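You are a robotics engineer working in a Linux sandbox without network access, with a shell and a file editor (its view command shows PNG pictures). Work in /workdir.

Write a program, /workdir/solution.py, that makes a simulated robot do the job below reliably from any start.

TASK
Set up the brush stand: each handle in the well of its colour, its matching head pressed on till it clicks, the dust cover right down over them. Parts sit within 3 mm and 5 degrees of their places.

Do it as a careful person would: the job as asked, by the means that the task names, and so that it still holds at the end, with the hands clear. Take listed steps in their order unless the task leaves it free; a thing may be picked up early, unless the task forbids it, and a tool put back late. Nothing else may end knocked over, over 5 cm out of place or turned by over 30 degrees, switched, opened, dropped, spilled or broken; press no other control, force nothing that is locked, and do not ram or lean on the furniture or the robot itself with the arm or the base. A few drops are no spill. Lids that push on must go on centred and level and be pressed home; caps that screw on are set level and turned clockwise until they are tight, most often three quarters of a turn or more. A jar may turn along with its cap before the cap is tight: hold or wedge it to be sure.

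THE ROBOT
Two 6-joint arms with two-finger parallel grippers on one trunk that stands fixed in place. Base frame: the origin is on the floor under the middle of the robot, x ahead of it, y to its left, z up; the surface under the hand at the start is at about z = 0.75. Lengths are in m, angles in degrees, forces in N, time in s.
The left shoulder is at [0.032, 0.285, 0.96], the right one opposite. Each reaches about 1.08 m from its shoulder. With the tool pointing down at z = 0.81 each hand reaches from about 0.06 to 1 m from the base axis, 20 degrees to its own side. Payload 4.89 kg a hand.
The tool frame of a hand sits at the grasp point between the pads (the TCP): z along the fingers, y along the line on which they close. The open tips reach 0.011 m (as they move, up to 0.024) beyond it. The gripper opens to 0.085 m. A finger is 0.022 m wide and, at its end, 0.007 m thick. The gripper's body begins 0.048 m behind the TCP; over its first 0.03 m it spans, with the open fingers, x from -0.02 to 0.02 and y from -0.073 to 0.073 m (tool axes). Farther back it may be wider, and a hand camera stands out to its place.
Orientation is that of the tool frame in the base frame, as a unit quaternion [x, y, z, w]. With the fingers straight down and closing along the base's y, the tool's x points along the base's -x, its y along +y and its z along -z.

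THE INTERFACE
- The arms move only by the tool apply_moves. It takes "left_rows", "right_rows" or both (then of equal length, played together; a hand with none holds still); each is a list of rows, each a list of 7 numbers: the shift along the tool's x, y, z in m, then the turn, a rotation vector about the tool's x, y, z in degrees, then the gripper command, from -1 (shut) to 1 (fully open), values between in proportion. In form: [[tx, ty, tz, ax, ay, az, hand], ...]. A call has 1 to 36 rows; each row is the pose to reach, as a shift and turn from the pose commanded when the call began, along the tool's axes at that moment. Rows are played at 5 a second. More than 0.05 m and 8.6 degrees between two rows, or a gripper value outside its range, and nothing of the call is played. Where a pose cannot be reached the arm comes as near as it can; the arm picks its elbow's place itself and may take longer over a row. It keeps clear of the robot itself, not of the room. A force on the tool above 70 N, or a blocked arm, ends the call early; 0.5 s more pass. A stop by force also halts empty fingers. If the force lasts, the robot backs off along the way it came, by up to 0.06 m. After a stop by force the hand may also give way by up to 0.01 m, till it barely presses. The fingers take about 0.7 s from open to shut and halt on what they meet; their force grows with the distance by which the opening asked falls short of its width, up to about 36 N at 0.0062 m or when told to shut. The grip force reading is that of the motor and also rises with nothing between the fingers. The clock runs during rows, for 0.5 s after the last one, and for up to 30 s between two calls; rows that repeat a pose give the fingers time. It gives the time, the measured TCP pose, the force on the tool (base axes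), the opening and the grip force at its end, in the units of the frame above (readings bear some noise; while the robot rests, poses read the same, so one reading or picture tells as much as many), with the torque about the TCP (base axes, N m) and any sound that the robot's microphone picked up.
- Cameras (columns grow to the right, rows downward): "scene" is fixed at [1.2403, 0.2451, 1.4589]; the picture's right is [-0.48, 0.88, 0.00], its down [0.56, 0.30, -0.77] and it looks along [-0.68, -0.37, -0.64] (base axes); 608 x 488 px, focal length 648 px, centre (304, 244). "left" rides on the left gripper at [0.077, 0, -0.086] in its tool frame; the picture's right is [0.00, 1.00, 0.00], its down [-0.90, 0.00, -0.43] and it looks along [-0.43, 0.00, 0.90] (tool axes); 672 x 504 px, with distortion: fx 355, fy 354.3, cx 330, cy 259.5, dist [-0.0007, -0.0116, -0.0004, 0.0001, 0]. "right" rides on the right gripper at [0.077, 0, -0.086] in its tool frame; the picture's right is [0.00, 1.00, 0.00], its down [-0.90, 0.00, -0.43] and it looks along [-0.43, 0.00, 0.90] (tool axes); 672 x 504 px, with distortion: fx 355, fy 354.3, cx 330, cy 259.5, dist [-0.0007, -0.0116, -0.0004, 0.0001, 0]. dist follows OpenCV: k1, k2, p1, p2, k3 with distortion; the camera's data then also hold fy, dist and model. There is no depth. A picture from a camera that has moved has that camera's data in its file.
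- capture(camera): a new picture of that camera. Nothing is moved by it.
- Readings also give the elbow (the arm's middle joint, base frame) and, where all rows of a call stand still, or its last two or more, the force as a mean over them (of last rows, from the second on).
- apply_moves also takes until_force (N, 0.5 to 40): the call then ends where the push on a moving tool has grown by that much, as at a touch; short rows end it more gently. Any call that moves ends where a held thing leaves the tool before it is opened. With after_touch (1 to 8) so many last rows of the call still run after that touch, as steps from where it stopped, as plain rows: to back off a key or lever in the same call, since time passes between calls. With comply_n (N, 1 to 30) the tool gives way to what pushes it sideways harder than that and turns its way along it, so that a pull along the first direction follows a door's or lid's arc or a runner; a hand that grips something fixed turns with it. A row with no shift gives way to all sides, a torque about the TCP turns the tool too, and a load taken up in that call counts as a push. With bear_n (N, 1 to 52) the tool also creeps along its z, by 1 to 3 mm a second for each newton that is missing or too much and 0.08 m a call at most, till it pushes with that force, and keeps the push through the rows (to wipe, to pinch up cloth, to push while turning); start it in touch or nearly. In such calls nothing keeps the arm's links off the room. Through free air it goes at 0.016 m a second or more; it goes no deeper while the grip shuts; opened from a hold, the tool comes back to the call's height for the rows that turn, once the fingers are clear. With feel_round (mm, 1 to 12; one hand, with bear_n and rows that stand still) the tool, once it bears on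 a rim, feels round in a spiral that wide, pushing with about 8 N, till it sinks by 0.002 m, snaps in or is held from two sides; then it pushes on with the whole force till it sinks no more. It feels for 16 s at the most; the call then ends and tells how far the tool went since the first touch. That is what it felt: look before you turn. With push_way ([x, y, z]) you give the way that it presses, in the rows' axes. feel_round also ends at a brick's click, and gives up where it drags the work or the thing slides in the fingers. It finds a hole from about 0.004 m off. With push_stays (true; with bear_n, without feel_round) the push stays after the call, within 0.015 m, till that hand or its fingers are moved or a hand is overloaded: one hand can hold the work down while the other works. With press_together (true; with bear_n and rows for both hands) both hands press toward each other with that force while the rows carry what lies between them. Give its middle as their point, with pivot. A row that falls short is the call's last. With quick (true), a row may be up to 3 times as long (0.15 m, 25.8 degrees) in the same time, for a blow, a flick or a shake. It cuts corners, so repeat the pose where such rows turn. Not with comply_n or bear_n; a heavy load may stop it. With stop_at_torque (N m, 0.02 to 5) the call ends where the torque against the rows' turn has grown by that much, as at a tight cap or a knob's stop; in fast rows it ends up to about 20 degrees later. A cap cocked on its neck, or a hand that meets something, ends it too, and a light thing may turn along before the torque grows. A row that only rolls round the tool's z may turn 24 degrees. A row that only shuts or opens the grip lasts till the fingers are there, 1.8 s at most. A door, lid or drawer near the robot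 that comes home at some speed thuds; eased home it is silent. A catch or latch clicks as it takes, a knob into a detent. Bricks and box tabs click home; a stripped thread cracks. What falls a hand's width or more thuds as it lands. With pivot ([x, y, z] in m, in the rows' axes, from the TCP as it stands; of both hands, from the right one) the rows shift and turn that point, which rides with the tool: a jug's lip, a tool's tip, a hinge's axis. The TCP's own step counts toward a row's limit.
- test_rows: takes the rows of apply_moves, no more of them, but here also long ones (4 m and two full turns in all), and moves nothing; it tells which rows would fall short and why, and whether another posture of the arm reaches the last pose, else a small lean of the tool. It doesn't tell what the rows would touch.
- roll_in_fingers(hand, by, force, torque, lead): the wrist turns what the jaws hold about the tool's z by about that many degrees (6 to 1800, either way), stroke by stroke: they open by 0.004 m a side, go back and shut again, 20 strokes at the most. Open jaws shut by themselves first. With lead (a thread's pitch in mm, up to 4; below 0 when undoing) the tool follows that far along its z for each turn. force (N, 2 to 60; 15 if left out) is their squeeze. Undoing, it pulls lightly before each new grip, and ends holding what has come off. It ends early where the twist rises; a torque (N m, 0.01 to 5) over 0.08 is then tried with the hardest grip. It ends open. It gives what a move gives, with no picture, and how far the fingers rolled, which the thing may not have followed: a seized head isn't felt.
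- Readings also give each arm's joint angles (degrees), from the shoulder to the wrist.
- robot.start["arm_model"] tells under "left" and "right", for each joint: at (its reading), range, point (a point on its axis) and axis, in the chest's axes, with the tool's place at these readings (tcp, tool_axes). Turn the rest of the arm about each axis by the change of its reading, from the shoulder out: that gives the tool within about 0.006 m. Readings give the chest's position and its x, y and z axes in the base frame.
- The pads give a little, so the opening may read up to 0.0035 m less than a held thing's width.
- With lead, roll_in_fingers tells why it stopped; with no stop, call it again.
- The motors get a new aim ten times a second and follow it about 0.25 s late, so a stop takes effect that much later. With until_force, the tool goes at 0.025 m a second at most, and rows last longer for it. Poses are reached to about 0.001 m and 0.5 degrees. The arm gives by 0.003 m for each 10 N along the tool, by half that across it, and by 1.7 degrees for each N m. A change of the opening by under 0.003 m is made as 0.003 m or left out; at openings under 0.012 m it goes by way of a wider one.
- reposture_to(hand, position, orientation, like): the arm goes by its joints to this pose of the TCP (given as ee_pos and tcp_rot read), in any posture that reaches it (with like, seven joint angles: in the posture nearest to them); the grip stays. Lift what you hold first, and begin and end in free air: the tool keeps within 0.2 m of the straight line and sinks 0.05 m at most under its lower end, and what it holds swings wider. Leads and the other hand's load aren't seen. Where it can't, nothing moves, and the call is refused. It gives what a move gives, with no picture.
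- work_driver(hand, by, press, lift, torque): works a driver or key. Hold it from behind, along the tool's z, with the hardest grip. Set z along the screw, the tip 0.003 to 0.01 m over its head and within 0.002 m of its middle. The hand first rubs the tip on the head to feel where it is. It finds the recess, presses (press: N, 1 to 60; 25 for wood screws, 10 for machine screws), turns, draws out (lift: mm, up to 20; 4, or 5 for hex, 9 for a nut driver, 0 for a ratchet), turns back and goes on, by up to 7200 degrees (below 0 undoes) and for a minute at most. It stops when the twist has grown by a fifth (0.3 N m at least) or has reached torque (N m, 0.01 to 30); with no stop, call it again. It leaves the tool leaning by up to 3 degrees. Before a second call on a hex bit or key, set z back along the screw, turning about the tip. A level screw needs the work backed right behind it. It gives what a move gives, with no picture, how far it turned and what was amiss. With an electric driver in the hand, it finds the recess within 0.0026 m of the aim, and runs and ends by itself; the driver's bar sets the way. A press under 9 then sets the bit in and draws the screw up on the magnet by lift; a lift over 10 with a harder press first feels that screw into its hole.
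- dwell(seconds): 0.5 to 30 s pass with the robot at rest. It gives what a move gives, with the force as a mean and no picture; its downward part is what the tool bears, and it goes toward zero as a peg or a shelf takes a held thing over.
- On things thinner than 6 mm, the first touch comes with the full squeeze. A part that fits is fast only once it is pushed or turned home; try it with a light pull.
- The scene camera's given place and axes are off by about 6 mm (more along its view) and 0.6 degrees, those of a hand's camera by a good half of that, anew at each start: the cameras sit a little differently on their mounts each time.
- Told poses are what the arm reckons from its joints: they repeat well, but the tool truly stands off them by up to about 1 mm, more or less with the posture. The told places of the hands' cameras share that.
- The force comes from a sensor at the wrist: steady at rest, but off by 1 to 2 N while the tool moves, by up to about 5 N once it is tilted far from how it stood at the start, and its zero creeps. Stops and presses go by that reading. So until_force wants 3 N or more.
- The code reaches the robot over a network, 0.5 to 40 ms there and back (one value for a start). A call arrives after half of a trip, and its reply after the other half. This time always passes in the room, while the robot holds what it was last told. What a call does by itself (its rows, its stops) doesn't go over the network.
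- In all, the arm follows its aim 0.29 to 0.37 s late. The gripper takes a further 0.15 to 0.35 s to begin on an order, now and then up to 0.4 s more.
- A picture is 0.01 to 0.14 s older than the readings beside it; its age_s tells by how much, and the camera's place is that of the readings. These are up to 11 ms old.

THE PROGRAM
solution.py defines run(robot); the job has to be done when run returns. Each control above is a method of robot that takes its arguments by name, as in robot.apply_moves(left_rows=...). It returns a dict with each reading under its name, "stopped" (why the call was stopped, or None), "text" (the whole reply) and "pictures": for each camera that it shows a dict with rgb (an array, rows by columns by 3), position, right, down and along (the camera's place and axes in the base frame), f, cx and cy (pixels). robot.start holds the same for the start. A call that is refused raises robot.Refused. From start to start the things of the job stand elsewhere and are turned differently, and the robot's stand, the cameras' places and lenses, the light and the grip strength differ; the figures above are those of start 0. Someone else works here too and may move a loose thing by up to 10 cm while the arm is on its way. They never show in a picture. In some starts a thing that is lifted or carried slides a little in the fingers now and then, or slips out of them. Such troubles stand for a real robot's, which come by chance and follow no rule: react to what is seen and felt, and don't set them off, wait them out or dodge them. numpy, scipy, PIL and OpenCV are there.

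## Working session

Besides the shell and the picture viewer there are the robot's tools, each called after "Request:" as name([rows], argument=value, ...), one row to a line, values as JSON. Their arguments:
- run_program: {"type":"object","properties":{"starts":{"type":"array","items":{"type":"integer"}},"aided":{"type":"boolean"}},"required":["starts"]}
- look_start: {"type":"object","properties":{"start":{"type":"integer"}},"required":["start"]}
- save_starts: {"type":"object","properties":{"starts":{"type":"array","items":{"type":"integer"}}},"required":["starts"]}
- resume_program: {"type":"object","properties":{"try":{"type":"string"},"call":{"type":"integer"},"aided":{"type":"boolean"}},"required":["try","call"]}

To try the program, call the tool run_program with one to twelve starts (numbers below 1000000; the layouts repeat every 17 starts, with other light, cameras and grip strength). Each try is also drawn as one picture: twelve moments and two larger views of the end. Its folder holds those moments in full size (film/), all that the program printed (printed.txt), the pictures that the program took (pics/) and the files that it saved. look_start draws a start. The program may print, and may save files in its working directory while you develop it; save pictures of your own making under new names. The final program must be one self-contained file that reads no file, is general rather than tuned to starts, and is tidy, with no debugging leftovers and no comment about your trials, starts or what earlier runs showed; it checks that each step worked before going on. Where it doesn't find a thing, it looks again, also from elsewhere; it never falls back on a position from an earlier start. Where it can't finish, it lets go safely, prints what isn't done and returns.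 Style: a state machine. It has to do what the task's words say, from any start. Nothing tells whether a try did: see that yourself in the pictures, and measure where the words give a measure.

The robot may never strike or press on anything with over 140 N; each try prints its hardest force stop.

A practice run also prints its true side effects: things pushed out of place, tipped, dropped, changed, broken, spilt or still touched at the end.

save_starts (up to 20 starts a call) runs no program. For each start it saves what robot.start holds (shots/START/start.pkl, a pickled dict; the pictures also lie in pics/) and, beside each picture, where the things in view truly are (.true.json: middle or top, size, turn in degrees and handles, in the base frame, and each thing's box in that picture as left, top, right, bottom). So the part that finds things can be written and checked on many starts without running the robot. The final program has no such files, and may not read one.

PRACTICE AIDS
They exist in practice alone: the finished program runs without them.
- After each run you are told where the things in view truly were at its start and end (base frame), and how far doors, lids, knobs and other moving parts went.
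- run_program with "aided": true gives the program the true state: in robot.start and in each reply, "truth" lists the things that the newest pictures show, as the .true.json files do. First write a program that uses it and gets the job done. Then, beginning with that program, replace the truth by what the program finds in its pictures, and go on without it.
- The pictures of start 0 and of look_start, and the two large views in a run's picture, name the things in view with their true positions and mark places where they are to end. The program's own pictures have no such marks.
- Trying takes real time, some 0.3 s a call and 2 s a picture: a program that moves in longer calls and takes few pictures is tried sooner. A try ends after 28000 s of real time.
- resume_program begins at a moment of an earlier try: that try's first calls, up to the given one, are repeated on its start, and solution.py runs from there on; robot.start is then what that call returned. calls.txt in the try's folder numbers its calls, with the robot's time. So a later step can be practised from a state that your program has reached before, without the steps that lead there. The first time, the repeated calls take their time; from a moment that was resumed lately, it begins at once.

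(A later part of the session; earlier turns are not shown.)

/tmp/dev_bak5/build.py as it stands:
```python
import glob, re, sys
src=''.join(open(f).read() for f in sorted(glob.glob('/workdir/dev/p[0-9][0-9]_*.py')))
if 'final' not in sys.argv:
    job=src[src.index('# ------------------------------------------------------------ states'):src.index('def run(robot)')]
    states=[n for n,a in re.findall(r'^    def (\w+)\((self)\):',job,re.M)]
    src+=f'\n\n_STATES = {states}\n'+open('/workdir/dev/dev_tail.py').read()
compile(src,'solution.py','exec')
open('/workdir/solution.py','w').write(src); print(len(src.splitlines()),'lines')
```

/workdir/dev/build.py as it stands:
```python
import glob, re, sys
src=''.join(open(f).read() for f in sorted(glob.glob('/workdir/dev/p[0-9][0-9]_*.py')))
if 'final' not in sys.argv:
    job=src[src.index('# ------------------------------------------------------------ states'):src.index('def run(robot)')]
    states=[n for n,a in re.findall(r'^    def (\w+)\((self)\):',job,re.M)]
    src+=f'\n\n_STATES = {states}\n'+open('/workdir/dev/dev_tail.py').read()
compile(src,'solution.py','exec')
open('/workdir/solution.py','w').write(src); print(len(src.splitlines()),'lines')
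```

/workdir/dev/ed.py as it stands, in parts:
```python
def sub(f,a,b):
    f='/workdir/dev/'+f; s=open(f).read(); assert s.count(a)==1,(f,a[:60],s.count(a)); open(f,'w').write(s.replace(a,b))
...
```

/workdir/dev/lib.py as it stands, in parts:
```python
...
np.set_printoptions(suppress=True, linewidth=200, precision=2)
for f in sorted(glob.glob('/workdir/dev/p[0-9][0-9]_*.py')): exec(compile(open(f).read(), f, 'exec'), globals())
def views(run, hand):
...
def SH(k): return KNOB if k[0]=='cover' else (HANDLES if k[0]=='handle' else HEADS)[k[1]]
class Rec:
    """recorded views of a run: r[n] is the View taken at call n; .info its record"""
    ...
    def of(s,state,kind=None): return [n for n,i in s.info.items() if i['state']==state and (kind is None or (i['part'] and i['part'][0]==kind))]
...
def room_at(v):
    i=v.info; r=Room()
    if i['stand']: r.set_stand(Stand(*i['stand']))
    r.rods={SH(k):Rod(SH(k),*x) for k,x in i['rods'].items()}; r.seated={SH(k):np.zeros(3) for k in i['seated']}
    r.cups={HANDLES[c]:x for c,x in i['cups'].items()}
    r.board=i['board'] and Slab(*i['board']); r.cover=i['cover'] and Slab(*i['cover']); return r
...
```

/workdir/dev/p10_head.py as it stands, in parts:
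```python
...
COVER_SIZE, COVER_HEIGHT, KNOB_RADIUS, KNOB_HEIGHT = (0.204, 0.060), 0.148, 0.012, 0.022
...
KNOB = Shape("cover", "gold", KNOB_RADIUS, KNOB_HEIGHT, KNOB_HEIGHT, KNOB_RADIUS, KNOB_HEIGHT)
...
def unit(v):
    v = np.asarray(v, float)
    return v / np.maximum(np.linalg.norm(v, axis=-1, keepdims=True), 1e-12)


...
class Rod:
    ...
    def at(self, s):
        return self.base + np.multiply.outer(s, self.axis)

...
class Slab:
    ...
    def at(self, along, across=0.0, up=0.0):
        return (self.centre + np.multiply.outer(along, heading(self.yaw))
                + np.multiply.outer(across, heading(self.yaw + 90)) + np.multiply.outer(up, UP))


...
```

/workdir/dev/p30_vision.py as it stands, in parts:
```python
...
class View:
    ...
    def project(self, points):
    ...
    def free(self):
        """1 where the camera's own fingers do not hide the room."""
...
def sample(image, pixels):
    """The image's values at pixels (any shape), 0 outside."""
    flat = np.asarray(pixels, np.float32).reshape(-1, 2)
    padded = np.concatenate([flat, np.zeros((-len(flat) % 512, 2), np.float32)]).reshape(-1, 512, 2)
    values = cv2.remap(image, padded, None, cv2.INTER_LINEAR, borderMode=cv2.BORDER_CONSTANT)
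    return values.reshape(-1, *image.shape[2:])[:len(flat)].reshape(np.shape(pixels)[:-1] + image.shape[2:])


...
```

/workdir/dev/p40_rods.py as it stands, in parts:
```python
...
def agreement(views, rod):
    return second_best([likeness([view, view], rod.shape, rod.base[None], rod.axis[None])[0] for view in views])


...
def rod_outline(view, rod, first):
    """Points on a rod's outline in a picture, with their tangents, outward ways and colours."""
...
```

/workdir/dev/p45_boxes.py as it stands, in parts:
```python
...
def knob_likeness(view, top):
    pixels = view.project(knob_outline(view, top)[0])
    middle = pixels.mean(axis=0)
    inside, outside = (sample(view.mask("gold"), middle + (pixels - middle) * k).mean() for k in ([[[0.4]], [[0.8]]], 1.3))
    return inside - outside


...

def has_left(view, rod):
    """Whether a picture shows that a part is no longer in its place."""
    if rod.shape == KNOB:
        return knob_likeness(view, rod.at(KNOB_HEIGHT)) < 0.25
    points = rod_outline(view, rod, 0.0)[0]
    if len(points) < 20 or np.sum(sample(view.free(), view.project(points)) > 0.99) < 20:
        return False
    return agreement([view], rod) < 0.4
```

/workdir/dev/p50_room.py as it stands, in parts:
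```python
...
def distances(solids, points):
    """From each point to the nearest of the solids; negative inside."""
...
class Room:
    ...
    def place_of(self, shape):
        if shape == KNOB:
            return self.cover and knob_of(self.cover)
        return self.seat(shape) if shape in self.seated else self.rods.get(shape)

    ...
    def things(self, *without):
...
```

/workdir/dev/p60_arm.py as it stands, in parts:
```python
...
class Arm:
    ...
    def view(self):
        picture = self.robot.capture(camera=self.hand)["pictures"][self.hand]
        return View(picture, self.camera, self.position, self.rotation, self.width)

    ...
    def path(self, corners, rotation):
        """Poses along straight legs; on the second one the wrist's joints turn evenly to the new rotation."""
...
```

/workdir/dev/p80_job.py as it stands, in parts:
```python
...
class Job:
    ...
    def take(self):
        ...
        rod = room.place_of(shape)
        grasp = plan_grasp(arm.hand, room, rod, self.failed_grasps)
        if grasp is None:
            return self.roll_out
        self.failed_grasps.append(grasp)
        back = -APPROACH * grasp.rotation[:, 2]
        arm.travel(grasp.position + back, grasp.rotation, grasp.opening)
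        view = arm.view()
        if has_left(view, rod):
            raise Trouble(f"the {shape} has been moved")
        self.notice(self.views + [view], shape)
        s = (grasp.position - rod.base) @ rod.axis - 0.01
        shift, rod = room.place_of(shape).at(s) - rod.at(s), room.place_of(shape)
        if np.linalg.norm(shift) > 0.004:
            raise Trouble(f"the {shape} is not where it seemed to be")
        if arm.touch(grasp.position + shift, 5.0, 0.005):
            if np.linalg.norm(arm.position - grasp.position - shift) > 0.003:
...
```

```bash
cd /workdir/dev; cat > /tmp/e1.py <<'EOF'
import sys; sys.path.insert(0,'/workdir/dev')
from ed import sub, between
sub('p45_boxes.py','''def has_left(view, rod):
    """Whether a picture shows that a part is no longer in its place."""
    if rod.shape == KNOB:
        return knob_likeness(view, rod.at(KNOB_HEIGHT)) < 0.25
    points = rod_outline(view, rod, 0.0)[0]
    if len(points) < 20 or np.sum(sample(view.free(), view.project(points)) > 0.99) < 20:
        return False
    return agreement([view], rod) < 0.4
''','''def has_left(view, rod, others):
    """Whether a picture shows that a part is no longer in its place, which the other things must not hide."""
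    if rod.shape == KNOB:
        return knob_likeness(view, rod.at(KNOB_HEIGHT)) < 0.25
    points = rod_outline(view, rod, 0.036 * (rod.shape.kind == "handle" and rod.upright))[0]
    if len(points) < 20 or np.sum(sample(view.free(), view.project(points)) > 0.99) < 20:
        return False
    sights = points[:, None] + unit(view.eye - points)[:, None] * np.arange(0.008, 0.1, 0.004)[:, None]
    return np.mean(distances(others, sights).min(axis=1) < 0.001) < 0.2 and agreement([view], rod) < 0.4
''')
sub('p80_job.py','if has_left(view, rod):','if has_left(view, rod, room.things(shape)):')
EOF
python3 /tmp/e1.py; cat ed.py; cat > t_left.py <<'EOF'
from lib import *
import os
for d in sorted(glob.glob('/workdir/runs/01[245]_start*')):
    if not os.path.exists(d+'/rec.pkl'): continue
    r=Rec(os.path.basename(d)); out=[]
    for n in r.of('take'):
        i=r.info[n]
        if i['load'] is not None: continue
        v=r[n]; room=room_at(v); sh=SH(i['part']); rod=room.place_of(sh)
        if sh==KNOB: out.append(f"K{knob_likeness(v,rod.at(KNOB_HEIGHT)):.2f}"); continue
        pts=rod_outline(v, rod, 0.036 * (rod.shape.kind == "handle" and rod.upright))[0]
        if len(pts)<20: out.append('few'); continue
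        s=pts[:, None] + unit(v.eye - pts)[:, None] * np.arange(0.008, 0.1, 0.004)[:, None]
        hid=np.mean(distances(room.things(sh), s).min(axis=1) < 0.001)
        out.append(f"{sh.kind[:2]}{'' if rod.upright else 'L'}:{agreement([v],rod):.2f}/{hid:.1f}{'!' if has_left(v,rod,room.things(sh)) else ''}")
    print(os.path.basename(d),' '.join(out))
EOF
time python3 t_left.py
```

```text
def sub(f,a,b):
    f='/workdir/dev/'+f; s=open(f).read(); assert s.count(a)==1,(f,a[:60],s.count(a)); open(f,'w').write(s.replace(a,b))
def between(f,a,b,new):
    f='/workdir/dev/'+f; s=open(f).read(); i=s.index(a); j=s.index(b,i+1) if b else len(s); open(f,'w').write(s[:i]+new+s[j:])
012_start10 ha:0.88/0.0 ha:0.88/0.0 ha:0.87/0.0 ha:0.89/0.0 ha:0.93/0.0 he:0.97/0.0 he:0.96/0.0 he:0.97/0.0 he:0.93/0.0 he:0.95/0.0 K0.73
012_start11 ha:0.88/0.0 ha:0.87/0.0 ha:0.87/0.0 ha:0.87/0.0 ha:0.87/0.0 he:0.95/0.0 heL:0.78/0.0 heL:0.80/0.0 heL:0.44/0.0 heL:0.97/0.0 heL:0.96/0.0 heL:0.96/0.0 K0.78
012_start12 ha:0.87/0.0 ha:0.86/0.0 ha:0.87/0.0 ha:0.92/0.0 ha:0.78/0.0 he:0.09/0.8 he:0.94/0.0 he:0.91/0.0 heL:0.79/0.0 he:0.96/0.0 he:0.85/0.0 heL:0.64/0.0 K0.82
012_start7 ha:0.88/0.0 ha:0.85/0.0 ha:0.85/0.0 ha:0.87/0.0 ha:0.94/0.0 he:0.96/0.1 he:0.88/0.1 he:0.86/0.0 heL:0.71/0.0 heL:0.97/0.0
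012_start8 ha:0.88/0.0 ha:0.86/0.0 ha:0.86/0.0 ha:0.87/0.0 ha:0.89/0.0 he:0.94/0.0 he:0.97/0.1 he:0.97/0.0 heL:0.71/0.0 he:0.94/0.0 K0.73
012_start9 ha:0.87/0.0 ha:0.86/0.0 ha:0.85/0.0 ha:0.87/0.0 ha:0.90/0.0 he:0.88/0.0 he:0.89/0.0 he:0.94/0.0 heL:0.96/0.0 he:0.89/0.0 K0.74
014_start13 ha:0.89/0.0 ha:0.90/0.0 ha:0.89/0.0 ha:0.90/0.0 ha:0.86/0.0 heL:0.96/0.0 he:0.97/0.0 he:0.98/0.0 he:0.97/0.0 heL:0.94/0.0 K0.77
014_start14 ha:0.89/0.0 ha:0.87/0.0 ha:0.87/0.0 haL:0.93/0.0 ha:0.89/0.0 ha:0.88/0.0 heL:0.94/0.0 he:0.94/0.0 he:0.96/0.0 heL:0.62/0.0 he:0.93/0.0 K0.73
014_start15 ha:0.88/0.0 ha:0.87/0.0 ha:0.85/0.0 ha:0.86/0.0 ha:0.94/0.0 he:0.83/0.0 he:0.97/0.0 he:0.95/0.0 heL:0.78/0.0 heL:0.83/0.0 heL:0.96/0.0 K0.81
014_start16 ha:0.90/0.0 ha:0.89/0.0 ha:0.87/0.0 ha:0.88/0.0 ha:0.87/0.0 he:0.98/0.1 he:0.91/0.0 heL:0.76/0.0 he:0.92/0.1 heL:0.90/0.0 K0.67
014_start4 ha:0.88/0.0 ha:0.86/0.0 ha:0.86/0.0 ha:0.87/0.0 ha:0.80/0.0 he:0.91/0.0 he:0.95/0.0 he:0.93/0.0 he:0.93/0.0 heL:0.57/0.0 K0.81
014_start7 ha:0.89/0.0 ha:0.85/0.0 ha:0.86/0.0 ha:0.87/0.0 ha:0.94/0.0 he:0.97/0.1 he:0.94/0.2 he:0.88/0.0 heL:0.70/0.0 heL:0.84/0.0 heL:0.93/0.0 heL:0.98/0.0 K0.73
015_start100 ha:0.89/0.0 ha:0.90/0.0 ha:0.85/0.0 ha:0.87/0.0 haL:0.96/0.0 ha:0.88/0.0 haL:0.90/0.0 haL:0.80/0.0 haL:0.96/0.0 he:0.82/0.0 he:0.85/0.0 he:0.94/0.0 heL:0.76/0.0 heL:0.57/0.0 K0.76
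015_start20 ha:0.88/0.0 ha:0.87/0.0 ha:0.87/0.0 haL:0.61/0.0 ha:0.87/0.0
015_start205 ha:0.88/0.0 ha:0.87/0.0 ha:0.87/0.0 haL:0.61/0.0 ha:0.87/0.0
015_start23 ha:0.90/0.0 ha:0.87/0.0 ha:0.85/0.0 ha:0.87/0.0 ha:0.94/0.0 haL:0.79/0.0 heL:0.97/0.0 heL:0.96/0.0 he:0.92/0.1 he:0.23/0.5 he:0.90/0.1 heL:0.79/0.0 he:0.91/0.1 K0.80
015_start307 ha:0.89/0.0 ha:0.87/0.0 ha:0.87/0.0 ha:0.88/0.0 ha:0.88/0.0 heL:0.98/0.0 he:0.97/0.0 he:0.97/0.0 he:0.96/0.0 heL:0.90/0.0 heL:0.79/0.0 K0.71
015_start31 ha:0.88/0.0 ha:0.87/0.0 ha:0.87/0.0 ha:0.91/0.0 ha:0.87/0.0
real	0m16.463s
user	0m15.961s
sys	0m0.697s
```

```bash
cd /workdir/dev; python3 - <<'EOF'
from ed import sub
sub('p45_boxes.py','agreement([view], rod) < 0.4','agreement([view], rod) < 0.3')
EOF
python3 build.py
```

```text
2117 lines
```

Request:
run_program(starts=[20,23,31,100,205,307], aided=true)

```text
start 20: the program ran to its end; ended at 532 s after 251 calls; force stops 0; side effects: none; picture: runs/016_start20/film.png
truly, at the start (base frame, m): brush stand middle [0.892, -0.142, 0.771], turned 98.0 degrees; brush handle middle [0.74, 0.181, 0.801], turned 86.0 degrees; brush handle middle [0.748, 0.307, 0.801], turned 86.0 degrees; brush handle middle [0.737, 0.139, 0.801], turned 86.0 degrees; brush handle middle [0.743, 0.223, 0.801], turned 86.0 degrees; brush handle middle [0.746, 0.265, 0.801], turned 86.0 degrees; dust cover middle [0.833, 0.217, 0.843], turned 86.0 degrees; powder brush head middle [0.769, -0.231, 0.788], turned 101.0 degrees; blusher brush head middle [0.793, -0.355, 0.785], turned 101.0 degrees; contour brush head middle [0.777, -0.272, 0.782], turned 101.0 degrees; blending brush head middle [0.761, -0.19, 0.781], turned 101.0 degrees; shader brush head middle [0.84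, -0.337, 0.757], turned 129.0 degrees; handle board middle [0.793, 0.22, 0.765], turned -94.0 degrees; brush head board middle [0.777, -0.272, 0.758], turned -79.0 degrees
truly, at the end (base frame, m): brush stand middle [0.892, -0.142, 0.771], turned 98.0 degrees; brush handle middle [0.902, -0.217, 0.805], turned 86.0 degrees; brush handle middle [0.897, -0.179, 0.805], turned 75.0 degrees; brush handle middle [0.892, -0.142, 0.805], turned 94.0 degrees; brush handle middle [0.887, -0.104, 0.805], turned 76.0 degrees; brush handle middle [0.881, -0.066, 0.805], turned 76.0 degrees; dust cover middle [0.891, -0.143, 0.847], turned 98.0 degrees; powder brush head middle [0.902, -0.217, 0.87], turned 125.0 degrees; blusher brush head middle [0.897, -0.179, 0.867], turned 109.0 degrees; contour brush head middle [0.892, -0.142, 0.865], turned 89.0 degrees; blending brush head middle [0.887, -0.104, 0.864], turned 159.0 degrees; shader brush head middle [0.881, -0.067, 0.861], turned -38.0 degrees
truly, parts that move: pencil drawer slides from 0 (shut) to 190 (open) mm: 68 at the start, 68 to 68 on the way, 68 at the end; top desk drawer slides from 0 (shut) to 343 (open) mm: 0 at the start, 0 to 0 on the way, 0 at the end
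The brush stand is set up.

start 23: the program ran to its end; ended at 688 s after 336 calls; force stops 0; side effects: none; picture: runs/016_start23/film.png
truly, at the start (base frame, m): brush stand middle [0.89, 0.022, 0.771], turned -88.0 degrees; brush handle middle [0.79, 0.222, 0.801], turned 91.0 degrees; brush handle middle [0.789, 0.348, 0.801], turned 91.0 degrees; brush handle middle [0.791, 0.18, 0.801], turned 91.0 degrees; brush handle middle [0.79, 0.264, 0.801], turned 91.0 degrees; brush handle middle [0.789, 0.306, 0.801], turned 91.0 degrees; dust cover middle [0.88, 0.265, 0.843], turned 91.0 degrees; powder brush head middle [0.796, -0.188, 0.788], turned 91.0 degrees; blusher brush head middle [0.798, -0.314, 0.785], turned 91.0 degrees; contour brush head middle [0.796, -0.23, 0.782], turned 91.0 degrees; blending brush head middle [0.749, -0.147, 0.757], turned -173.0 degrees; shader brush head middle [0.779, -0.267, 0.765], turned -87.0 degrees; brush head board middle [0.796, -0.23, 0.758], turned -89.0 degrees; handle board middle [0.84, 0.264, 0.765], turned -89.0 degrees; eyebrow pencil cap middle [0.855, -0.523, 0.755], turned 54.0 degrees; pencil drawer middle [0.75, -0.509, 0.691], slid to 0.068 (shut 0.0, open 0.19)
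truly, at the end (base frame, m): brush stand middle [0.89, 0.022, 0.771], turned -88.0 degrees; brush handle middle [0.888, 0.098, 0.805], turned 104.0 degrees; brush handle middle [0.889, 0.06, 0.805], turned 91.0 degrees; brush handle middle [0.89, 0.022, 0.805], turned 81.0 degrees; brush handle middle [0.892, -0.016, 0.805], turned 80.0 degrees; brush handle middle [0.893, -0.054, 0.805], turned -80.0 degrees; dust cover middle [0.89, 0.021, 0.847], turned 92.0 degrees; powder brush head middle [0.888, 0.097, 0.87], turned 138.0 degrees; blusher brush head middle [0.889, 0.06, 0.868], turned 101.0 degrees; contour brush head middle [0.891, 0.022, 0.865], turned 28.0 degrees; blending brush head middle [0.892, -0.016, 0.863], turned 153.0 degrees; shader brush head middle [0.893, -0.054, 0.861], turned 171.0 degrees
truly, parts that move: pencil drawer slides from 0 (shut) to 190 (open) mm: 68 at the start, 68 to 68 on the way, 68 at the end; top desk drawer slides from 0 (shut) to 343 (open) mm: 0 at the start, 0 to 0 on the way, 0 at the end
The brush stand is set up.

start 31: the program ran to its end; ended at 542 s after 258 calls; force stops 0; side effects: none; picture: runs/016_start31/film.png
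truly, at the start (base frame, m): brush stand middle [0.832, -0.09, 0.771], turned -25.0 degrees; brush handle middle [0.789, 0.135, 0.801], turned 94.0 degrees; brush handle middle [0.779, 0.26, 0.801], turned 94.0 degrees; brush handle middle [0.792, 0.093, 0.801], turned 94.0 degrees; brush handle middle [0.786, 0.176, 0.801], turned 94.0 degrees; brush handle middle [0.782, 0.218, 0.801], turned 94.0 degrees; dust cover middle [0.875, 0.183, 0.843], turned 94.0 degrees; powder brush head middle [0.807, -0.274, 0.788], turned 74.0 degrees; blusher brush head middle [0.823, -0.464, 0.76], turned 137.0 degrees; contour brush head middle [0.795, -0.315, 0.782], turned 74.0 degrees; blending brush head middle [0.818, -0.234, 0.781], turned 74.0 degrees; shader brush head middle [0.782, -0.391, 0.765], turned -160.0 degrees; brush head board middle [0.795, -0.315, 0.758], turned -106.0 degrees; handle board middle [0.836, 0.18, 0.765], turned -86.0 degrees
truly, at the end (base frame, m): brush stand middle [0.832, -0.09, 0.771], turned -25.0 degrees; brush handle middle [0.764, -0.057, 0.805], turned 148.0 degrees; brush handle middle [0.798, -0.074, 0.805], turned 159.0 degrees; brush handle middle [0.832, -0.09, 0.805], turned 149.0 degrees; brush handle middle [0.867, -0.106, 0.805], turned 157.0 degrees; brush handle middle [0.901, -0.123, 0.805], turned 59.0 degrees; dust cover middle [0.832, -0.091, 0.847], turned 155.0 degrees; powder brush head middle [0.764, -0.057, 0.87], turned 122.0 degrees; blusher brush head middle [0.798, -0.074, 0.867], turned -2.0 degrees; contour brush head middle [0.832, -0.09, 0.864], turned 138.0 degrees; blending brush head middle [0.867, -0.106, 0.864], turned 158.0 degrees; shader brush head middle [0.901, -0.123, 0.861], turned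 -25.0 degrees
truly, parts that move: top desk drawer slides from 0 (shut) to 343 (open) mm: 0 at the start, 0 to 0 on the way, 0 at the end; pencil drawer slides from 0 (shut) to 190 (open) mm: 68 at the start, 68 to 68 on the way, 68 at the end
The brush stand is set up.

start 100: the program ran to its end; ended at 708 s after 361 calls; force stops 0; side effects: none; picture: runs/016_start100/film.png
truly, at the start (base frame, m): brush stand middle [0.881, -0.14, 0.771], turned -89.0 degrees; brush handle middle [0.788, 0.108, 0.801], turned 107.0 degrees; brush handle middle [0.752, 0.228, 0.801], turned 107.0 degrees; brush handle middle [0.8, 0.067, 0.801], turned 107.0 degrees; brush handle middle [0.776, 0.148, 0.801], turned 107.0 degrees; brush handle middle [0.764, 0.188, 0.801], turned 107.0 degrees; dust cover middle [0.862, 0.174, 0.843], turned 107.0 degrees; powder brush head middle [0.808, -0.313, 0.768], turned -152.0 degrees; blusher brush head middle [0.797, -0.485, 0.785], turned 70.0 degrees; contour brush head middle [0.825, -0.406, 0.782], turned 70.0 degrees; blending brush head middle [0.785, -0.26, 0.757], turned 112.0 degrees; shader brush head middle [0.811, -0.445, 0.778], turned 70.0 degrees; handle board middle [0.824, 0.162, 0.765], turned -73.0 degrees
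truly, at the end (base frame, m): brush stand middle [0.881, -0.14, 0.771], turned -89.0 degrees; brush handle middle [0.881, -0.064, 0.805], turned 77.0 degrees; brush handle middle [0.88, -0.102, 0.805], turned 104.0 degrees; brush handle middle [0.881, -0.14, 0.805], turned 80.0 degrees; brush handle middle [0.882, -0.178, 0.805], turned 86.0 degrees; brush handle middle [0.883, -0.215, 0.805], turned 86.0 degrees; dust cover middle [0.882, -0.14, 0.847], turned 91.0 degrees; powder brush head middle [0.881, -0.064, 0.87], turned -167.0 degrees; blusher brush head middle [0.88, -0.102, 0.867], turned 18.0 degrees; contour brush head middle [0.881, -0.14, 0.864], turned 72.0 degrees; blending brush head middle [0.882, -0.178, 0.863], turned 161.0 degrees; shader brush head middle [0.883, -0.215, 0.86], turned 90.0 degrees
truly, parts that move: spray bottle trigger turns from 0 (shut) to 20 (open) degrees: -0 at the start, -0 to -0 on the way, -0 at the end; pencil drawer slides from 0 (shut) to 190 (open) mm: 68 at the start, 68 to 68 on the way, 68 at the end; top desk drawer slides from 0 (shut) to 343 (open) mm: 0 at the start, 0 to 0 on the way, 0 at the end
The brush stand is set up.

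start 205: the program ran to its end; ended at 568 s after 274 calls; force stops 0; side effects: none; picture: runs/016_start205/film.png
truly, at the start (base frame, m): brush stand middle [0.895, -0.106, 0.771], turned 98.0 degrees; brush handle middle [0.776, 0.181, 0.801], turned 89.0 degrees; brush handle middle [0.779, 0.307, 0.801], turned 89.0 degrees; brush handle middle [0.775, 0.139, 0.801], turned 89.0 degrees; brush handle middle [0.777, 0.223, 0.801], turned 89.0 degrees; brush handle middle [0.778, 0.265, 0.801], turned 89.0 degrees; dust cover middle [0.867, 0.221, 0.843], turned 89.0 degrees; powder brush head middle [0.793, -0.223, 0.788], turned 90.0 degrees; blusher brush head middle [0.793, -0.349, 0.785], turned 90.0 degrees; contour brush head middle [0.793, -0.265, 0.782], turned 90.0 degrees; blending brush head middle [0.709, -0.191, 0.757], turned -11.0 degrees; shader brush head middle [0.753, -0.289, 0.757], turned -165.0 degrees; brush head board middle [0.793, -0.265, 0.758], turned -90.0 degrees; handle board middle [0.827, 0.222, 0.765], turned -91.0 degrees
truly, at the end (base frame, m): brush stand middle [0.895, -0.106, 0.771], turned 98.0 degrees; brush handle middle [0.905, -0.182, 0.805], turned 87.0 degrees; brush handle middle [0.9, -0.144, 0.805], turned 58.0 degrees; brush handle middle [0.895, -0.106, 0.805], turned 87.0 degrees; brush handle middle [0.89, -0.068, 0.805], turned 71.0 degrees; brush handle middle [0.885, -0.031, 0.805], turned 87.0 degrees; dust cover middle [0.895, -0.106, 0.847], turned 98.0 degrees; powder brush head middle [0.905, -0.181, 0.87], turned 114.0 degrees; blusher brush head middle [0.9, -0.144, 0.867], turned 117.0 degrees; contour brush head middle [0.895, -0.106, 0.865], turned 88.0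 degrees; blending brush head middle [0.89, -0.068, 0.863], turned -164.0 degrees; shader brush head middle [0.885, -0.031, 0.861], turned -143.0 degrees
truly, parts that move: pencil drawer slides from 0 (shut) to 190 (open) mm: 68 at the start, 68 to 68 on the way, 68 at the end; top desk drawer slides from 0 (shut) to 343 (open) mm: 0 at the start, 0 to 0 on the way, 0 at the end
The brush stand is set up.

start 307: the program ran to its end; ended at 969 s after 503 calls; force stops 0; side effects: bs cover is still touched; picture: runs/016_start307/film.png
truly, at the start (base frame, m): brush stand middle [0.895, -0.106, 0.771], turned 98.0 degrees; brush handle middle [0.776, 0.181, 0.801], turned 89.0 degrees; brush handle middle [0.779, 0.307, 0.801], turned 89.0 degrees; brush handle middle [0.775, 0.139, 0.801], turned 89.0 degrees; brush handle middle [0.777, 0.223, 0.801], turned 89.0 degrees; brush handle middle [0.778, 0.265, 0.801], turned 89.0 degrees; dust cover middle [0.867, 0.221, 0.843], turned 89.0 degrees; powder brush head middle [0.793, -0.223, 0.788], turned 90.0 degrees; blusher brush head middle [0.793, -0.349, 0.785], turned 90.0 degrees; contour brush head middle [0.793, -0.265, 0.782], turned 90.0 degrees; blending brush head middle [0.709, -0.191, 0.757], turned -11.0 degrees; shader brush head middle [0.753, -0.289, 0.757], turned -165.0 degrees; brush head board middle [0.793, -0.265, 0.758], turned -90.0 degrees
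truly, at the end (base frame, m): brush stand middle [0.895, -0.106, 0.771], turned 98.0 degrees; brush handle middle [0.905, -0.182, 0.805], turned 87.0 degrees; brush handle middle [0.9, -0.144, 0.805], turned 56.0 degrees; brush handle middle [0.895, -0.106, 0.805], turned 88.0 degrees; brush handle middle [0.89, -0.068, 0.805], turned 71.0 degrees; brush handle middle [0.885, -0.03, 0.805], turned 85.0 degrees; dust cover middle [0.895, -0.105, 0.877], turned 101.0 degrees; powder brush head middle [0.905, -0.181, 0.87], turned 114.0 degrees; blusher brush head middle [0.9, -0.144, 0.867], turned 108.0 degrees; contour brush head middle [0.895, -0.106, 0.865], turned 79.0 degrees; blending brush head middle [0.89, -0.068, 0.863], turned 71.0 degrees; shader brush head middle [0.885, -0.03, 0.861], turned 86.0 degrees; brush pot middle [1.015, -0.175, 0.798], turned -90.0 degrees; brush head board middle [0.793, -0.265, 0.758], turned -90.0 degrees; lipstick cap middle [1.115, -0.165, 0.8], turned -73.0 degrees; swatch tile middle [1.045, 0.02, 0.757], turned -86.0 degrees
truly, parts that move: spray bottle trigger turns from 0 (shut) to 20 (open) degrees: -0 at the start, -0 to -0 on the way, -0 at the end; pencil drawer slides from 0 (shut) to 190 (open) mm: 68 at the start, 68 to 68 on the way, 68 at the end; top desk drawer slides from 0 (shut) to 343 (open) mm: 0 at the start, 0 to 0 on the way, 0 at the end
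CRASH py", line 1166, in move
    self.follow(*self.line(position, rotation, step))
    ~~~~~~~~~~~^^^^^^^^^^^^^^^^^^^^^^^^^^^^^^^^^^^^^^
  File "solution.py", line 1150, in follow
    stopped = self.play(positions[rows], rotations[rows])
  File "solution.py", line 1127, in play
    reply = self.robot.apply_moves(**{f"{self.hand}_rows": rows.tolist()}, **options)
  File "solution.py", line 2030, in apply_moves
    if self.n > 750 or time.time() - _T0[0] > 1500: raise RuntimeError("dev limit")
                                                    ^^^^^^^^^^^^^^^^^^^^^^^^^^^^^^^
RuntimeError: dev limit
```

```bash
cd /workdir/dev; python3 brief.py 016_start[123]0[05] 14; python3 brief.py 016_start23 14;  python3 brief.py 016_start31 14; python3 brief.py 016_start20/ 14 2>/dev/null; awk '/locate dust cover/{f=1} f' ../runs/016_start307/log.txt | cut -c1-190 | head -90; tail -1 ../runs/016_start307/log.txt
```

```text
== 016_start100 end calls 361 pics 97 t=708 real 1030 cpu 34
[0] t=0 overview  r
  saw dust cover err [ 16.2  14.5 -14.4] tilt 0/0 yaw 107.9/107.0
[175] t=344 put_in teal head r
  [180] TRUE MOVED blusher brush head: by [-4.  0.  0.] to [0.88, -0.102, 0.867] yaw 18.0->18.0 tilt 2->0 tcp [0.864, -0.102, 0.858]
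[213] t=429 lay_down yellow head r
  [215] touch 4.0: stop off seat [-90.5  70.3 -82.4] F [-0.5  0.2 -0.2] w 13.7
[256] t=517 carry dust cover r
  [257] TRUE in hand: tool [ 5.2 -0.2  6.7] world [-0.4 -0.3 -8.5] tilt 0 (thought 0) yaw 1.9
[258] t=525 put_in dust cover r
  [265] touch 4.0: stop off seat [ 0.  -0.7 30.4] F [ 0.3  2.  -2.2] w 23.5
  [268] touch 4.0: stop off seat [ 0.7 -0.1 30.2] F [-0.2  1.4 -3.1] w 23.5
  [271] touch 4.0: stop off seat [ 0.2  0.5 30.2] F [-0.1  1.5 -3.7] w 23.5
  [274] touch 4.0: stop off seat [ 0.6 -0.  30.2] F [ 0.1  1.3 -3.6] w 23.5
  [277] touch 4.0: stop off seat [ 0.3 -0.4 30.1] F [-0.2  1.6 -3.2] w 23.5
... 20 more
== 016_start205 end calls 274 pics 92 t=568 real 851 cpu 27
[219] t=444 lay_down blue head r
  [221] touch 4.0: stop off seat [-82.4 -34.9 -82. ] F [0.  0.6 0.4] w 41.6
== 016_start23 end calls 336 pics 109 t=688 real 1022 cpu 37
[101] t=182 carry blue handle r
  [102] TRUE in hand: tool [68.8 14.5 71.1] world [ -3.   14.2 -98.9] tilt 90 (thought 0)
  [102] !! Trouble: the blue handle slipped out of the fingers
[138] t=249 roll_out blue handle l
  [142] TRUE MOVED handle#blue: by [-13.  -1.  -1.] to [0.814, 0.073, 0.756] yaw 7.0->-173.0 tilt 90->90 tcp [0.809, 0.077, 0.788]
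[156] t=286 lay_down blue handle l
  [159] touch 4.0: stop off seat [-123.3   27.5   -5.6] F [-0.7 -0.5  0.3] w 12.8
[175] t=326 carry blue handle l
  [176] TRUE in hand: tool [ 3.2 -0.4  1. ] world [-0.9 -0.4 -3.3] tilt 1 (thought 0)
[258] t=518 put_in pink head r
  [263] TRUE MOVED powder brush head: by [-2. -4.  0.] to [0.888, 0.097, 0.87] yaw 138.0->138.0 tilt 2->1 tcp [0.871, 0.097, 0.859]
[276] t=558 lay_down yellow head r
  [278] touch 4.0: stop off seat [-76.1 -43.8 -81.7] F [-0.9  1.4  1.1] w 47.5
[322] t=652 put_in dust cover l
... 1 more
== 016_start31 end calls 258 pics 87 t=542 real 812 cpu 25

/workdir/runs/016_start20/film/ no log
/workdir/runs/016_start20/pics/ no log
[433] t=855 locate dust cover r
    saw dust cover err [ 0.9  0.6 -0.9] tilt 0/0 yaw 89.0/89.0
[437] t=862 take dust cover r
    saw dust cover err [ 0.7  0.5 -0.7] tilt 0/0 yaw 88.8/89.0
    [442] TRUE in hand: tool [ 0.2 -0.2 -1.1] world [-0.5 -0.7  0.7] tilt 0 (thought 0) yaw 0.2
[443] t=871 carry dust cover r
[445] t=879 put_in dust cover r
    [447] touch 4.0: free off seat [-0.1  0.5 98.5] F [-2.6 -1.5 -2.2] w 23.6
    [448] touch 4.0: free off seat [ 0.2  0.2 44.4] F [-2.4 -1.4 -2.2] w 23.6
    [449] touch 4.0: stop off seat [ 0.   0.3 30.3] F [-2.6 -1.6  0.5] w 23.6
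    [452] touch 4.0: stop off seat [-0.7 -0.3 30.5] F [-2.8 -1.2 -2.5] w 23.6
    [455] touch 4.0: stop off seat [ 0.4 -0.6 30.3] F [-3.  -2.1 -2. ] w 23.6
    [458] touch 4.0: stop off seat [ 0.1 -1.1 30.3] F [-3.2 -1.2 -1.9] w 23.6
    [461] touch 4.0: stop off seat [ 1.2  0.5 30.3] F [-2.1 -1.2 -1.6] w 23.6
    [464] touch 4.0: stop off seat [ 1.8 -0.4 30.1] F [-2.2 -1.2 -2.6] w 23.6
    [467] touch 4.0: stop off seat [-1.4 -0.3 30.1] F [-2.6 -0.8 -2.3] w 23.6
    [470] touch 4.0: stop off seat [-0.6 -0.7 30.3] F [-2.8 -1.  -2.5] w 23.6
    [473] touch 4.0: stop off seat [ 0.1 -1.5 30.4] F [-3.  -1.4 -1.1] w 23.6
    [476] touch 4.0: stop off seat [ 1.  -0.8 30.4] F [-2.6 -1.6 -1.4] w 23.6
    [479] touch 4.0: stop off seat [-0.2 -2.  30.2] F [-2.9 -1.4 -1.4] w 23.6
    [482] touch 4.0: stop off seat [-0.7  1.4 30.2] F [-2.9 -0.8 -1.2] w 23.6
    [485] touch 4.0: stop off seat [ 0.9 -1.2 30.6] F [-3.1 -1.2 -1.8] w 23.6
    [488] touch 4.0: stop off seat [ 0.3  0.4 30.4] F [-2.7 -1.7 -1.8] w 23.6
    [491] touch 4.0: stop off seat [ 0.2 -0.6 30.1] F [-2.4 -0.8 -2.8] w 23.6
    [494] touch 4.0: stop off seat [-0.8  0.2 30.2] F [-3.5 -0.6 -1.8] w 23.6
    [497] touch 4.0: stop off seat [ 2.9  0.1 30.2] F [-2.5 -1.3 -2. ] w 23.6
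    [500] touch 4.0: stop off seat [-2.6 -0.4 30.2] F [-2.6 -1.1 -2.4] w 23.6
    [503] touch 4.0: stop off seat [-0.   1.6 30.2] F [-3.  -1.5 -2. ] w 23.6
    [504] !! RuntimeError: dev limit
Traceback (most recent call last):
  File "solution.py", line 2110, in run
    job.run()
    ~~~~~~~^^
  File "solution.py", line 1565, in run
    state = state()
  File "solution.py", line 2059, in g
    return f(self, *a)
  File "solution.py", line 1898, in put_in
    arm.move(np.array([*arm.aim[:2], position[2] + fit.entry + max(over_rim, 0) + 0.006]))
    ~~~~~~~~^^^^^^^^^^^^^^^^^^^^^^^^^^^^^^^^^^^^^^^^^^^^^^^^^^^^^^^^^^^^^^^^^^^^^^^^^^^^^^
  File "solution.py", line 1166, in move
    self.follow(*self.line(position, rotation, step))
    ~~~~~~~~~~~^^^^^^^^^^^^^^^^^^^^^^^^^^^^^^^^^^^^^^
  File "solution.py", line 1150, in follow
    stopped = self.play(positions[rows], rotations[rows])
  File "solution.py", line 1127, in play
    reply = self.robot.apply_moves(**{f"{self.hand}_rows": rows.tolist()}, **options)
  File "solution.py", line 2030, in apply_moves
    if self.n > 750 or time.time() - _T0[0] > 1500: raise RuntimeError("dev limit")
                                                    ^^^^^^^^^^^^^^^^^^^^^^^^^^^^^^^
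RuntimeError: dev limit

end calls 504 pics 152 t=969 real 1502 cpu 51
end calls 504 pics 152 t=969 real 1502 cpu 51
```

```bash
cd /workdir/dev; awk '/locate dust cover/{c++} c>=1' ../runs/016_start307/log.txt | grep -v 'touch 4' | cut -c1-190 | head -60; echo; python3 brief.py 016_start307 40 | cut -c1-170; echo; awk '/locate dust cover/{f=1} f' ../runs/016_start100/log.txt | cut -c1-170 | head -70
```

```text
[433] t=855 locate dust cover r
    saw dust cover err [ 0.9  0.6 -0.9] tilt 0/0 yaw 89.0/89.0
[437] t=862 take dust cover r
    saw dust cover err [ 0.7  0.5 -0.7] tilt 0/0 yaw 88.8/89.0
    [442] TRUE in hand: tool [ 0.2 -0.2 -1.1] world [-0.5 -0.7  0.7] tilt 0 (thought 0) yaw 0.2
[443] t=871 carry dust cover r
[445] t=879 put_in dust cover r
    [504] !! RuntimeError: dev limit
Traceback (most recent call last):
  File "solution.py", line 2110, in run
    job.run()
    ~~~~~~~^^
  File "solution.py", line 1565, in run
    state = state()
  File "solution.py", line 2059, in g
    return f(self, *a)
  File "solution.py", line 1898, in put_in
    arm.move(np.array([*arm.aim[:2], position[2] + fit.entry + max(over_rim, 0) + 0.006]))
    ~~~~~~~~^^^^^^^^^^^^^^^^^^^^^^^^^^^^^^^^^^^^^^^^^^^^^^^^^^^^^^^^^^^^^^^^^^^^^^^^^^^^^^
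  File "solution.py", line 1166, in move
    self.follow(*self.line(position, rotation, step))
    ~~~~~~~~~~~^^^^^^^^^^^^^^^^^^^^^^^^^^^^^^^^^^^^^^
  File "solution.py", line 1150, in follow
    stopped = self.play(positions[rows], rotations[rows])
  File "solution.py", line 1127, in play
    reply = self.robot.apply_moves(**{f"{self.hand}_rows": rows.tolist()}, **options)
  File "solution.py", line 2030, in apply_moves
    if self.n > 750 or time.time() - _T0[0] > 1500: raise RuntimeError("dev limit")
                                                    ^^^^^^^^^^^^^^^^^^^^^^^^^^^^^^^
RuntimeError: dev limit

end calls 504 pics 152 t=969 real 1502 cpu 51

== 016_start307 end calls 504 pics 152 t=969 real 1502 cpu 51
[30] t=50 survey  l
  saw yellow head err [  2.1 -18.    1.6] tilt 94/89 az -84
[153] t=283 put_in purple head r
  [159] touch 6.0: stop off seat [-1.3 -0.5  5.7] F [-2.8  0.4  1.5] w 15.2
[198] t=390 locate yellow head r
  saw yellow head err [  2.5 -18.3   1.7] tilt 94/89 az -84
[204] t=399 take yellow head r
  saw yellow head err [  2.5 -18.5   1.1] tilt 92/89 az -85
  [210] TRUE in hand: tool [15.  -0.5 11.1] world [-2.5 18.5 -0.1] tilt 89 (thought 92)
[211] t=411 carry yellow head r
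  [212] TRUE in hand: tool [14.3  0.5 10.6] world [  0.7   0.6 -17.8] tilt 179 (thought 0)
[213] t=419 put_in yellow head r
  [215] !! Trouble: the yellow head meets something over its seat
[216] t=425 lay_down yellow head r
  [217] TRUE in hand: tool [14.7 -0.1 11.2] world [-0.2 18.4 -1.4] tilt 92 (thought 89)
  [218] touch 4.0: stop off seat [-100.5    6.   -80.8] F [-1.3 -1.9  1.7] w 14.0
[227] t=451 locate yellow head r
  saw yellow head err [  0.9 -18.7  -0.3] tilt 91/91 az -90
[233] t=461 take yellow head r
  saw yellow head err [  0.8 -18.9   0.4] tilt 93/91 az -89
  [238] TRUE in hand: tool [15.7 -0.3 10.6] world [-0.2 18.9 -0.4] tilt 89 (thought 93)
[239] t=470 carry yellow head r
  [240] TRUE in hand: tool [15.1  0.5 10.5] world [  1.7   0.7 -18.3] tilt 178 (thought 0)
[242] t=479 put_in yellow head r
  [244] !! Trouble: the yellow head meets something over its seat
[245] t=485 lay_down yellow head r
  [246] TRUE in hand: tool [16.   0.1 11.3] world [ 0.  19.4 -2.2] tilt 93 (thought 89)
  [247] touch 4.0: stop off seat [-99.7   5.8 -80.2] F [-1.3 -1.9  1.1] w 14.0
  [247] TRUE in hand: tool [16.  -0.3 10.6] world [-0.4 19.1 -1.6] tilt 91 (thought 89)
[256] t=511 locate yellow head r
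  saw yellow head err [  0.7 -18.8   1.1] tilt 92/89 az -89
[262] t=522 take yellow head r
  saw yellow head err [  0.7 -18.9   1. ] tilt 92/89 az -90
  [267] TRUE in hand: tool [15.7 -0.5 10.6] world [-0.6 18.9  0. ] tilt 89 (thought 92)
[268] t=532 carry yellow head r
  [269] TRUE in hand: tool [15.   0.6 10.3] world [  0.6   0.7 -18.2] tilt 179 (thought 0)
[271] t=541 put_in yellow head r
  [273] !! Trouble: the yellow head meets something over its seat
[274] t=547 lay_down yellow head r
  [275] TRUE in hand: tool [15.5  0.2 10.7] world [ 0.1 18.8 -1.1] tilt 92 (thought 89)
... 62 more

[246] t=501 locate dust cover r
    saw dust cover err [ 0.3 -1.2 -0.6] tilt 0/0 yaw 106.7/107.0
[250] t=508 take dust cover r
    saw dust cover err [ 0.2 -1.5 -0.4] tilt 0/0 yaw 106.6/107.0
    [255] TRUE in hand: tool [-0.3  0.3 -0.2] world [-0.1  0.3  0.4] tilt 0 (thought 0) yaw 0.4
[256] t=517 carry dust cover r
    [257] TRUE in hand: tool [ 5.2 -0.2  6.7] world [-0.4 -0.3 -8.5] tilt 0 (thought 0) yaw 1.9
[258] t=525 put_in dust cover r
    [260] touch 4.0: free off seat [ 0.4 -0.2 97.8] F [-0.5  1.1 -2.9] w 23.5
    [261] touch 4.0: free off seat [ 0.1 -0.4 44.7] F [-0.5  2.  -3.2] w 23.5
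    [262] touch 4.0: stop off seat [-0.2 -0.2 38.1] F [-0.1  1.6 -1. ] w 23.5
    [263] TRUE in hand: tool [ 0.4 -0.  -0.3] world [-0.5 -0.1  0. ] tilt 0 (thought 0) yaw 1.9
    [265] touch 4.0: stop off seat [ 0.  -0.7 30.4] F [ 0.3  2.  -2.2] w 23.5
    [268] touch 4.0: stop off seat [ 0.7 -0.1 30.2] F [-0.2  1.4 -3.1] w 23.5
    [271] touch 4.0: stop off seat [ 0.2  0.5 30.2] F [-0.1  1.5 -3.7] w 23.5
    [274] touch 4.0: stop off seat [ 0.6 -0.  30.2] F [ 0.1  1.3 -3.6] w 23.5
    [277] touch 4.0: stop off seat [ 0.3 -0.4 30.1] F [-0.2  1.6 -3.2] w 23.5
    [280] touch 4.0: stop off seat [-0.8 -0.1 30. ] F [-0.2  1.7 -1.2] w 23.5
    [283] touch 4.0: stop off seat [-1.1  0.4 30.5] F [ 0.4  1.8 -3.1] w 23.5
    [286] touch 4.0: stop off seat [-1.5 -0.1 30.1] F [ 0.   1.5 -3. ] w 23.5
    [289] touch 4.0: stop off seat [-0.6  0.7 30.3] F [-0.1  2.3 -3.3] w 23.5
    [292] touch 4.0: stop off seat [ 0.6  0.9 29.9] F [ 0.2  1.6 -3.5] w 23.5
    [295] touch 4.0: stop off seat [ 0.9  0.4 29.8] F [ 0.   1.7 -3.4] w 23.5
    [298] touch 4.0: stop off seat [ 0.2  1.1 30.3] F [ 0.3  1.2 -4. ] w 23.5
    [301] touch 4.0: stop off seat [-0.1 -1.8 30.3] F [ 0.7  1.9 -3.3] w 23.5
    [304] touch 4.0: stop off seat [-0.2  0.5 30.5] F [-0.2  1.  -2.5] w 23.5
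    [307] touch 4.0: stop off seat [-1.2 -0.6 30.4] F [ 0.5  1.8 -3.2] w 23.5
    [310] touch 4.0: stop off seat [ 0.7 -0.8 30.3] F [ 0.4  1.7 -2.8] w 23.5
    [313] touch 4.0: stop off seat [-3.2 -0.1 30.3] F [ 0.5  1.4 -3. ] w 23.5
    [316] touch 4.0: stop off seat [ 3.   0.3 29.6] F [ 0.2  1.2 -3.1] w 23.5
    [319] touch 4.0: stop off seat [ 0.2 -0.  30.1] F [-0.1  1.8 -0.6] w 23.5
    [322] touch 4.0: stop off seat [ 0.3 -1.5 30.2] F [-0.4  1.2 -2.7] w 23.5
    [325] touch 4.0: stop off seat [-0.6  2.6 30.1] F [ 0.4  1.7 -3. ] w 23.5
    [326] !! Trouble: the dust cover does not go in
[326] t=628 recover dust cover r
[327] t=632 lay_down dust cover r
    [328] TRUE in hand: tool [ 3.8 -0.1  4.1] world [-0.6 -0.5 -5.6] tilt 1 (thought 0) yaw 2.1
    [329] touch 4.0: stop off seat [-19.9 312.6   2.8] F [ 0.4  1.7 -2.6] w 23.5
[332] t=646 inspect dust cover r
[338] t=653 locate dust cover r
    saw dust cover err [-1.2 -0.7 -0.2] tilt 0/1 yaw 108.9/109.0
[342] t=660 take dust cover r
    saw dust cover err [-1.4 -0.8  0.1] tilt 0/1 yaw 108.8/109.0
    [347] TRUE in hand: tool [-0.6 -0.   0.5] world [ 0.7  0.4 -0.1] tilt 0 (thought 0) yaw 0.2
[348] t=669 carry dust cover r
[350] t=676 put_in dust cover r
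    [352] touch 4.0: free off seat [ 0.1  0.8 98. ] F [ 0.2  1.5 -3.6] w 23.5
    [353] touch 4.0: free off seat [ 0.5  0.2 44.7] F [ 0.1  1.6 -3.1] w 23.5
    [354] touch 4.0: stop off seat [0.8 0.1 1. ] F [ 0.2  1.2 -2.4] w 23.5
[356] t=699 inspect dust cover r
    saw dust cover err [-0.4 -0.3 -0.5] tilt 0/0 yaw 91.1/91.0
[360] t=704 finish dust cover r
end calls 361 pics 97 t=708 real 1030 cpu 34
```

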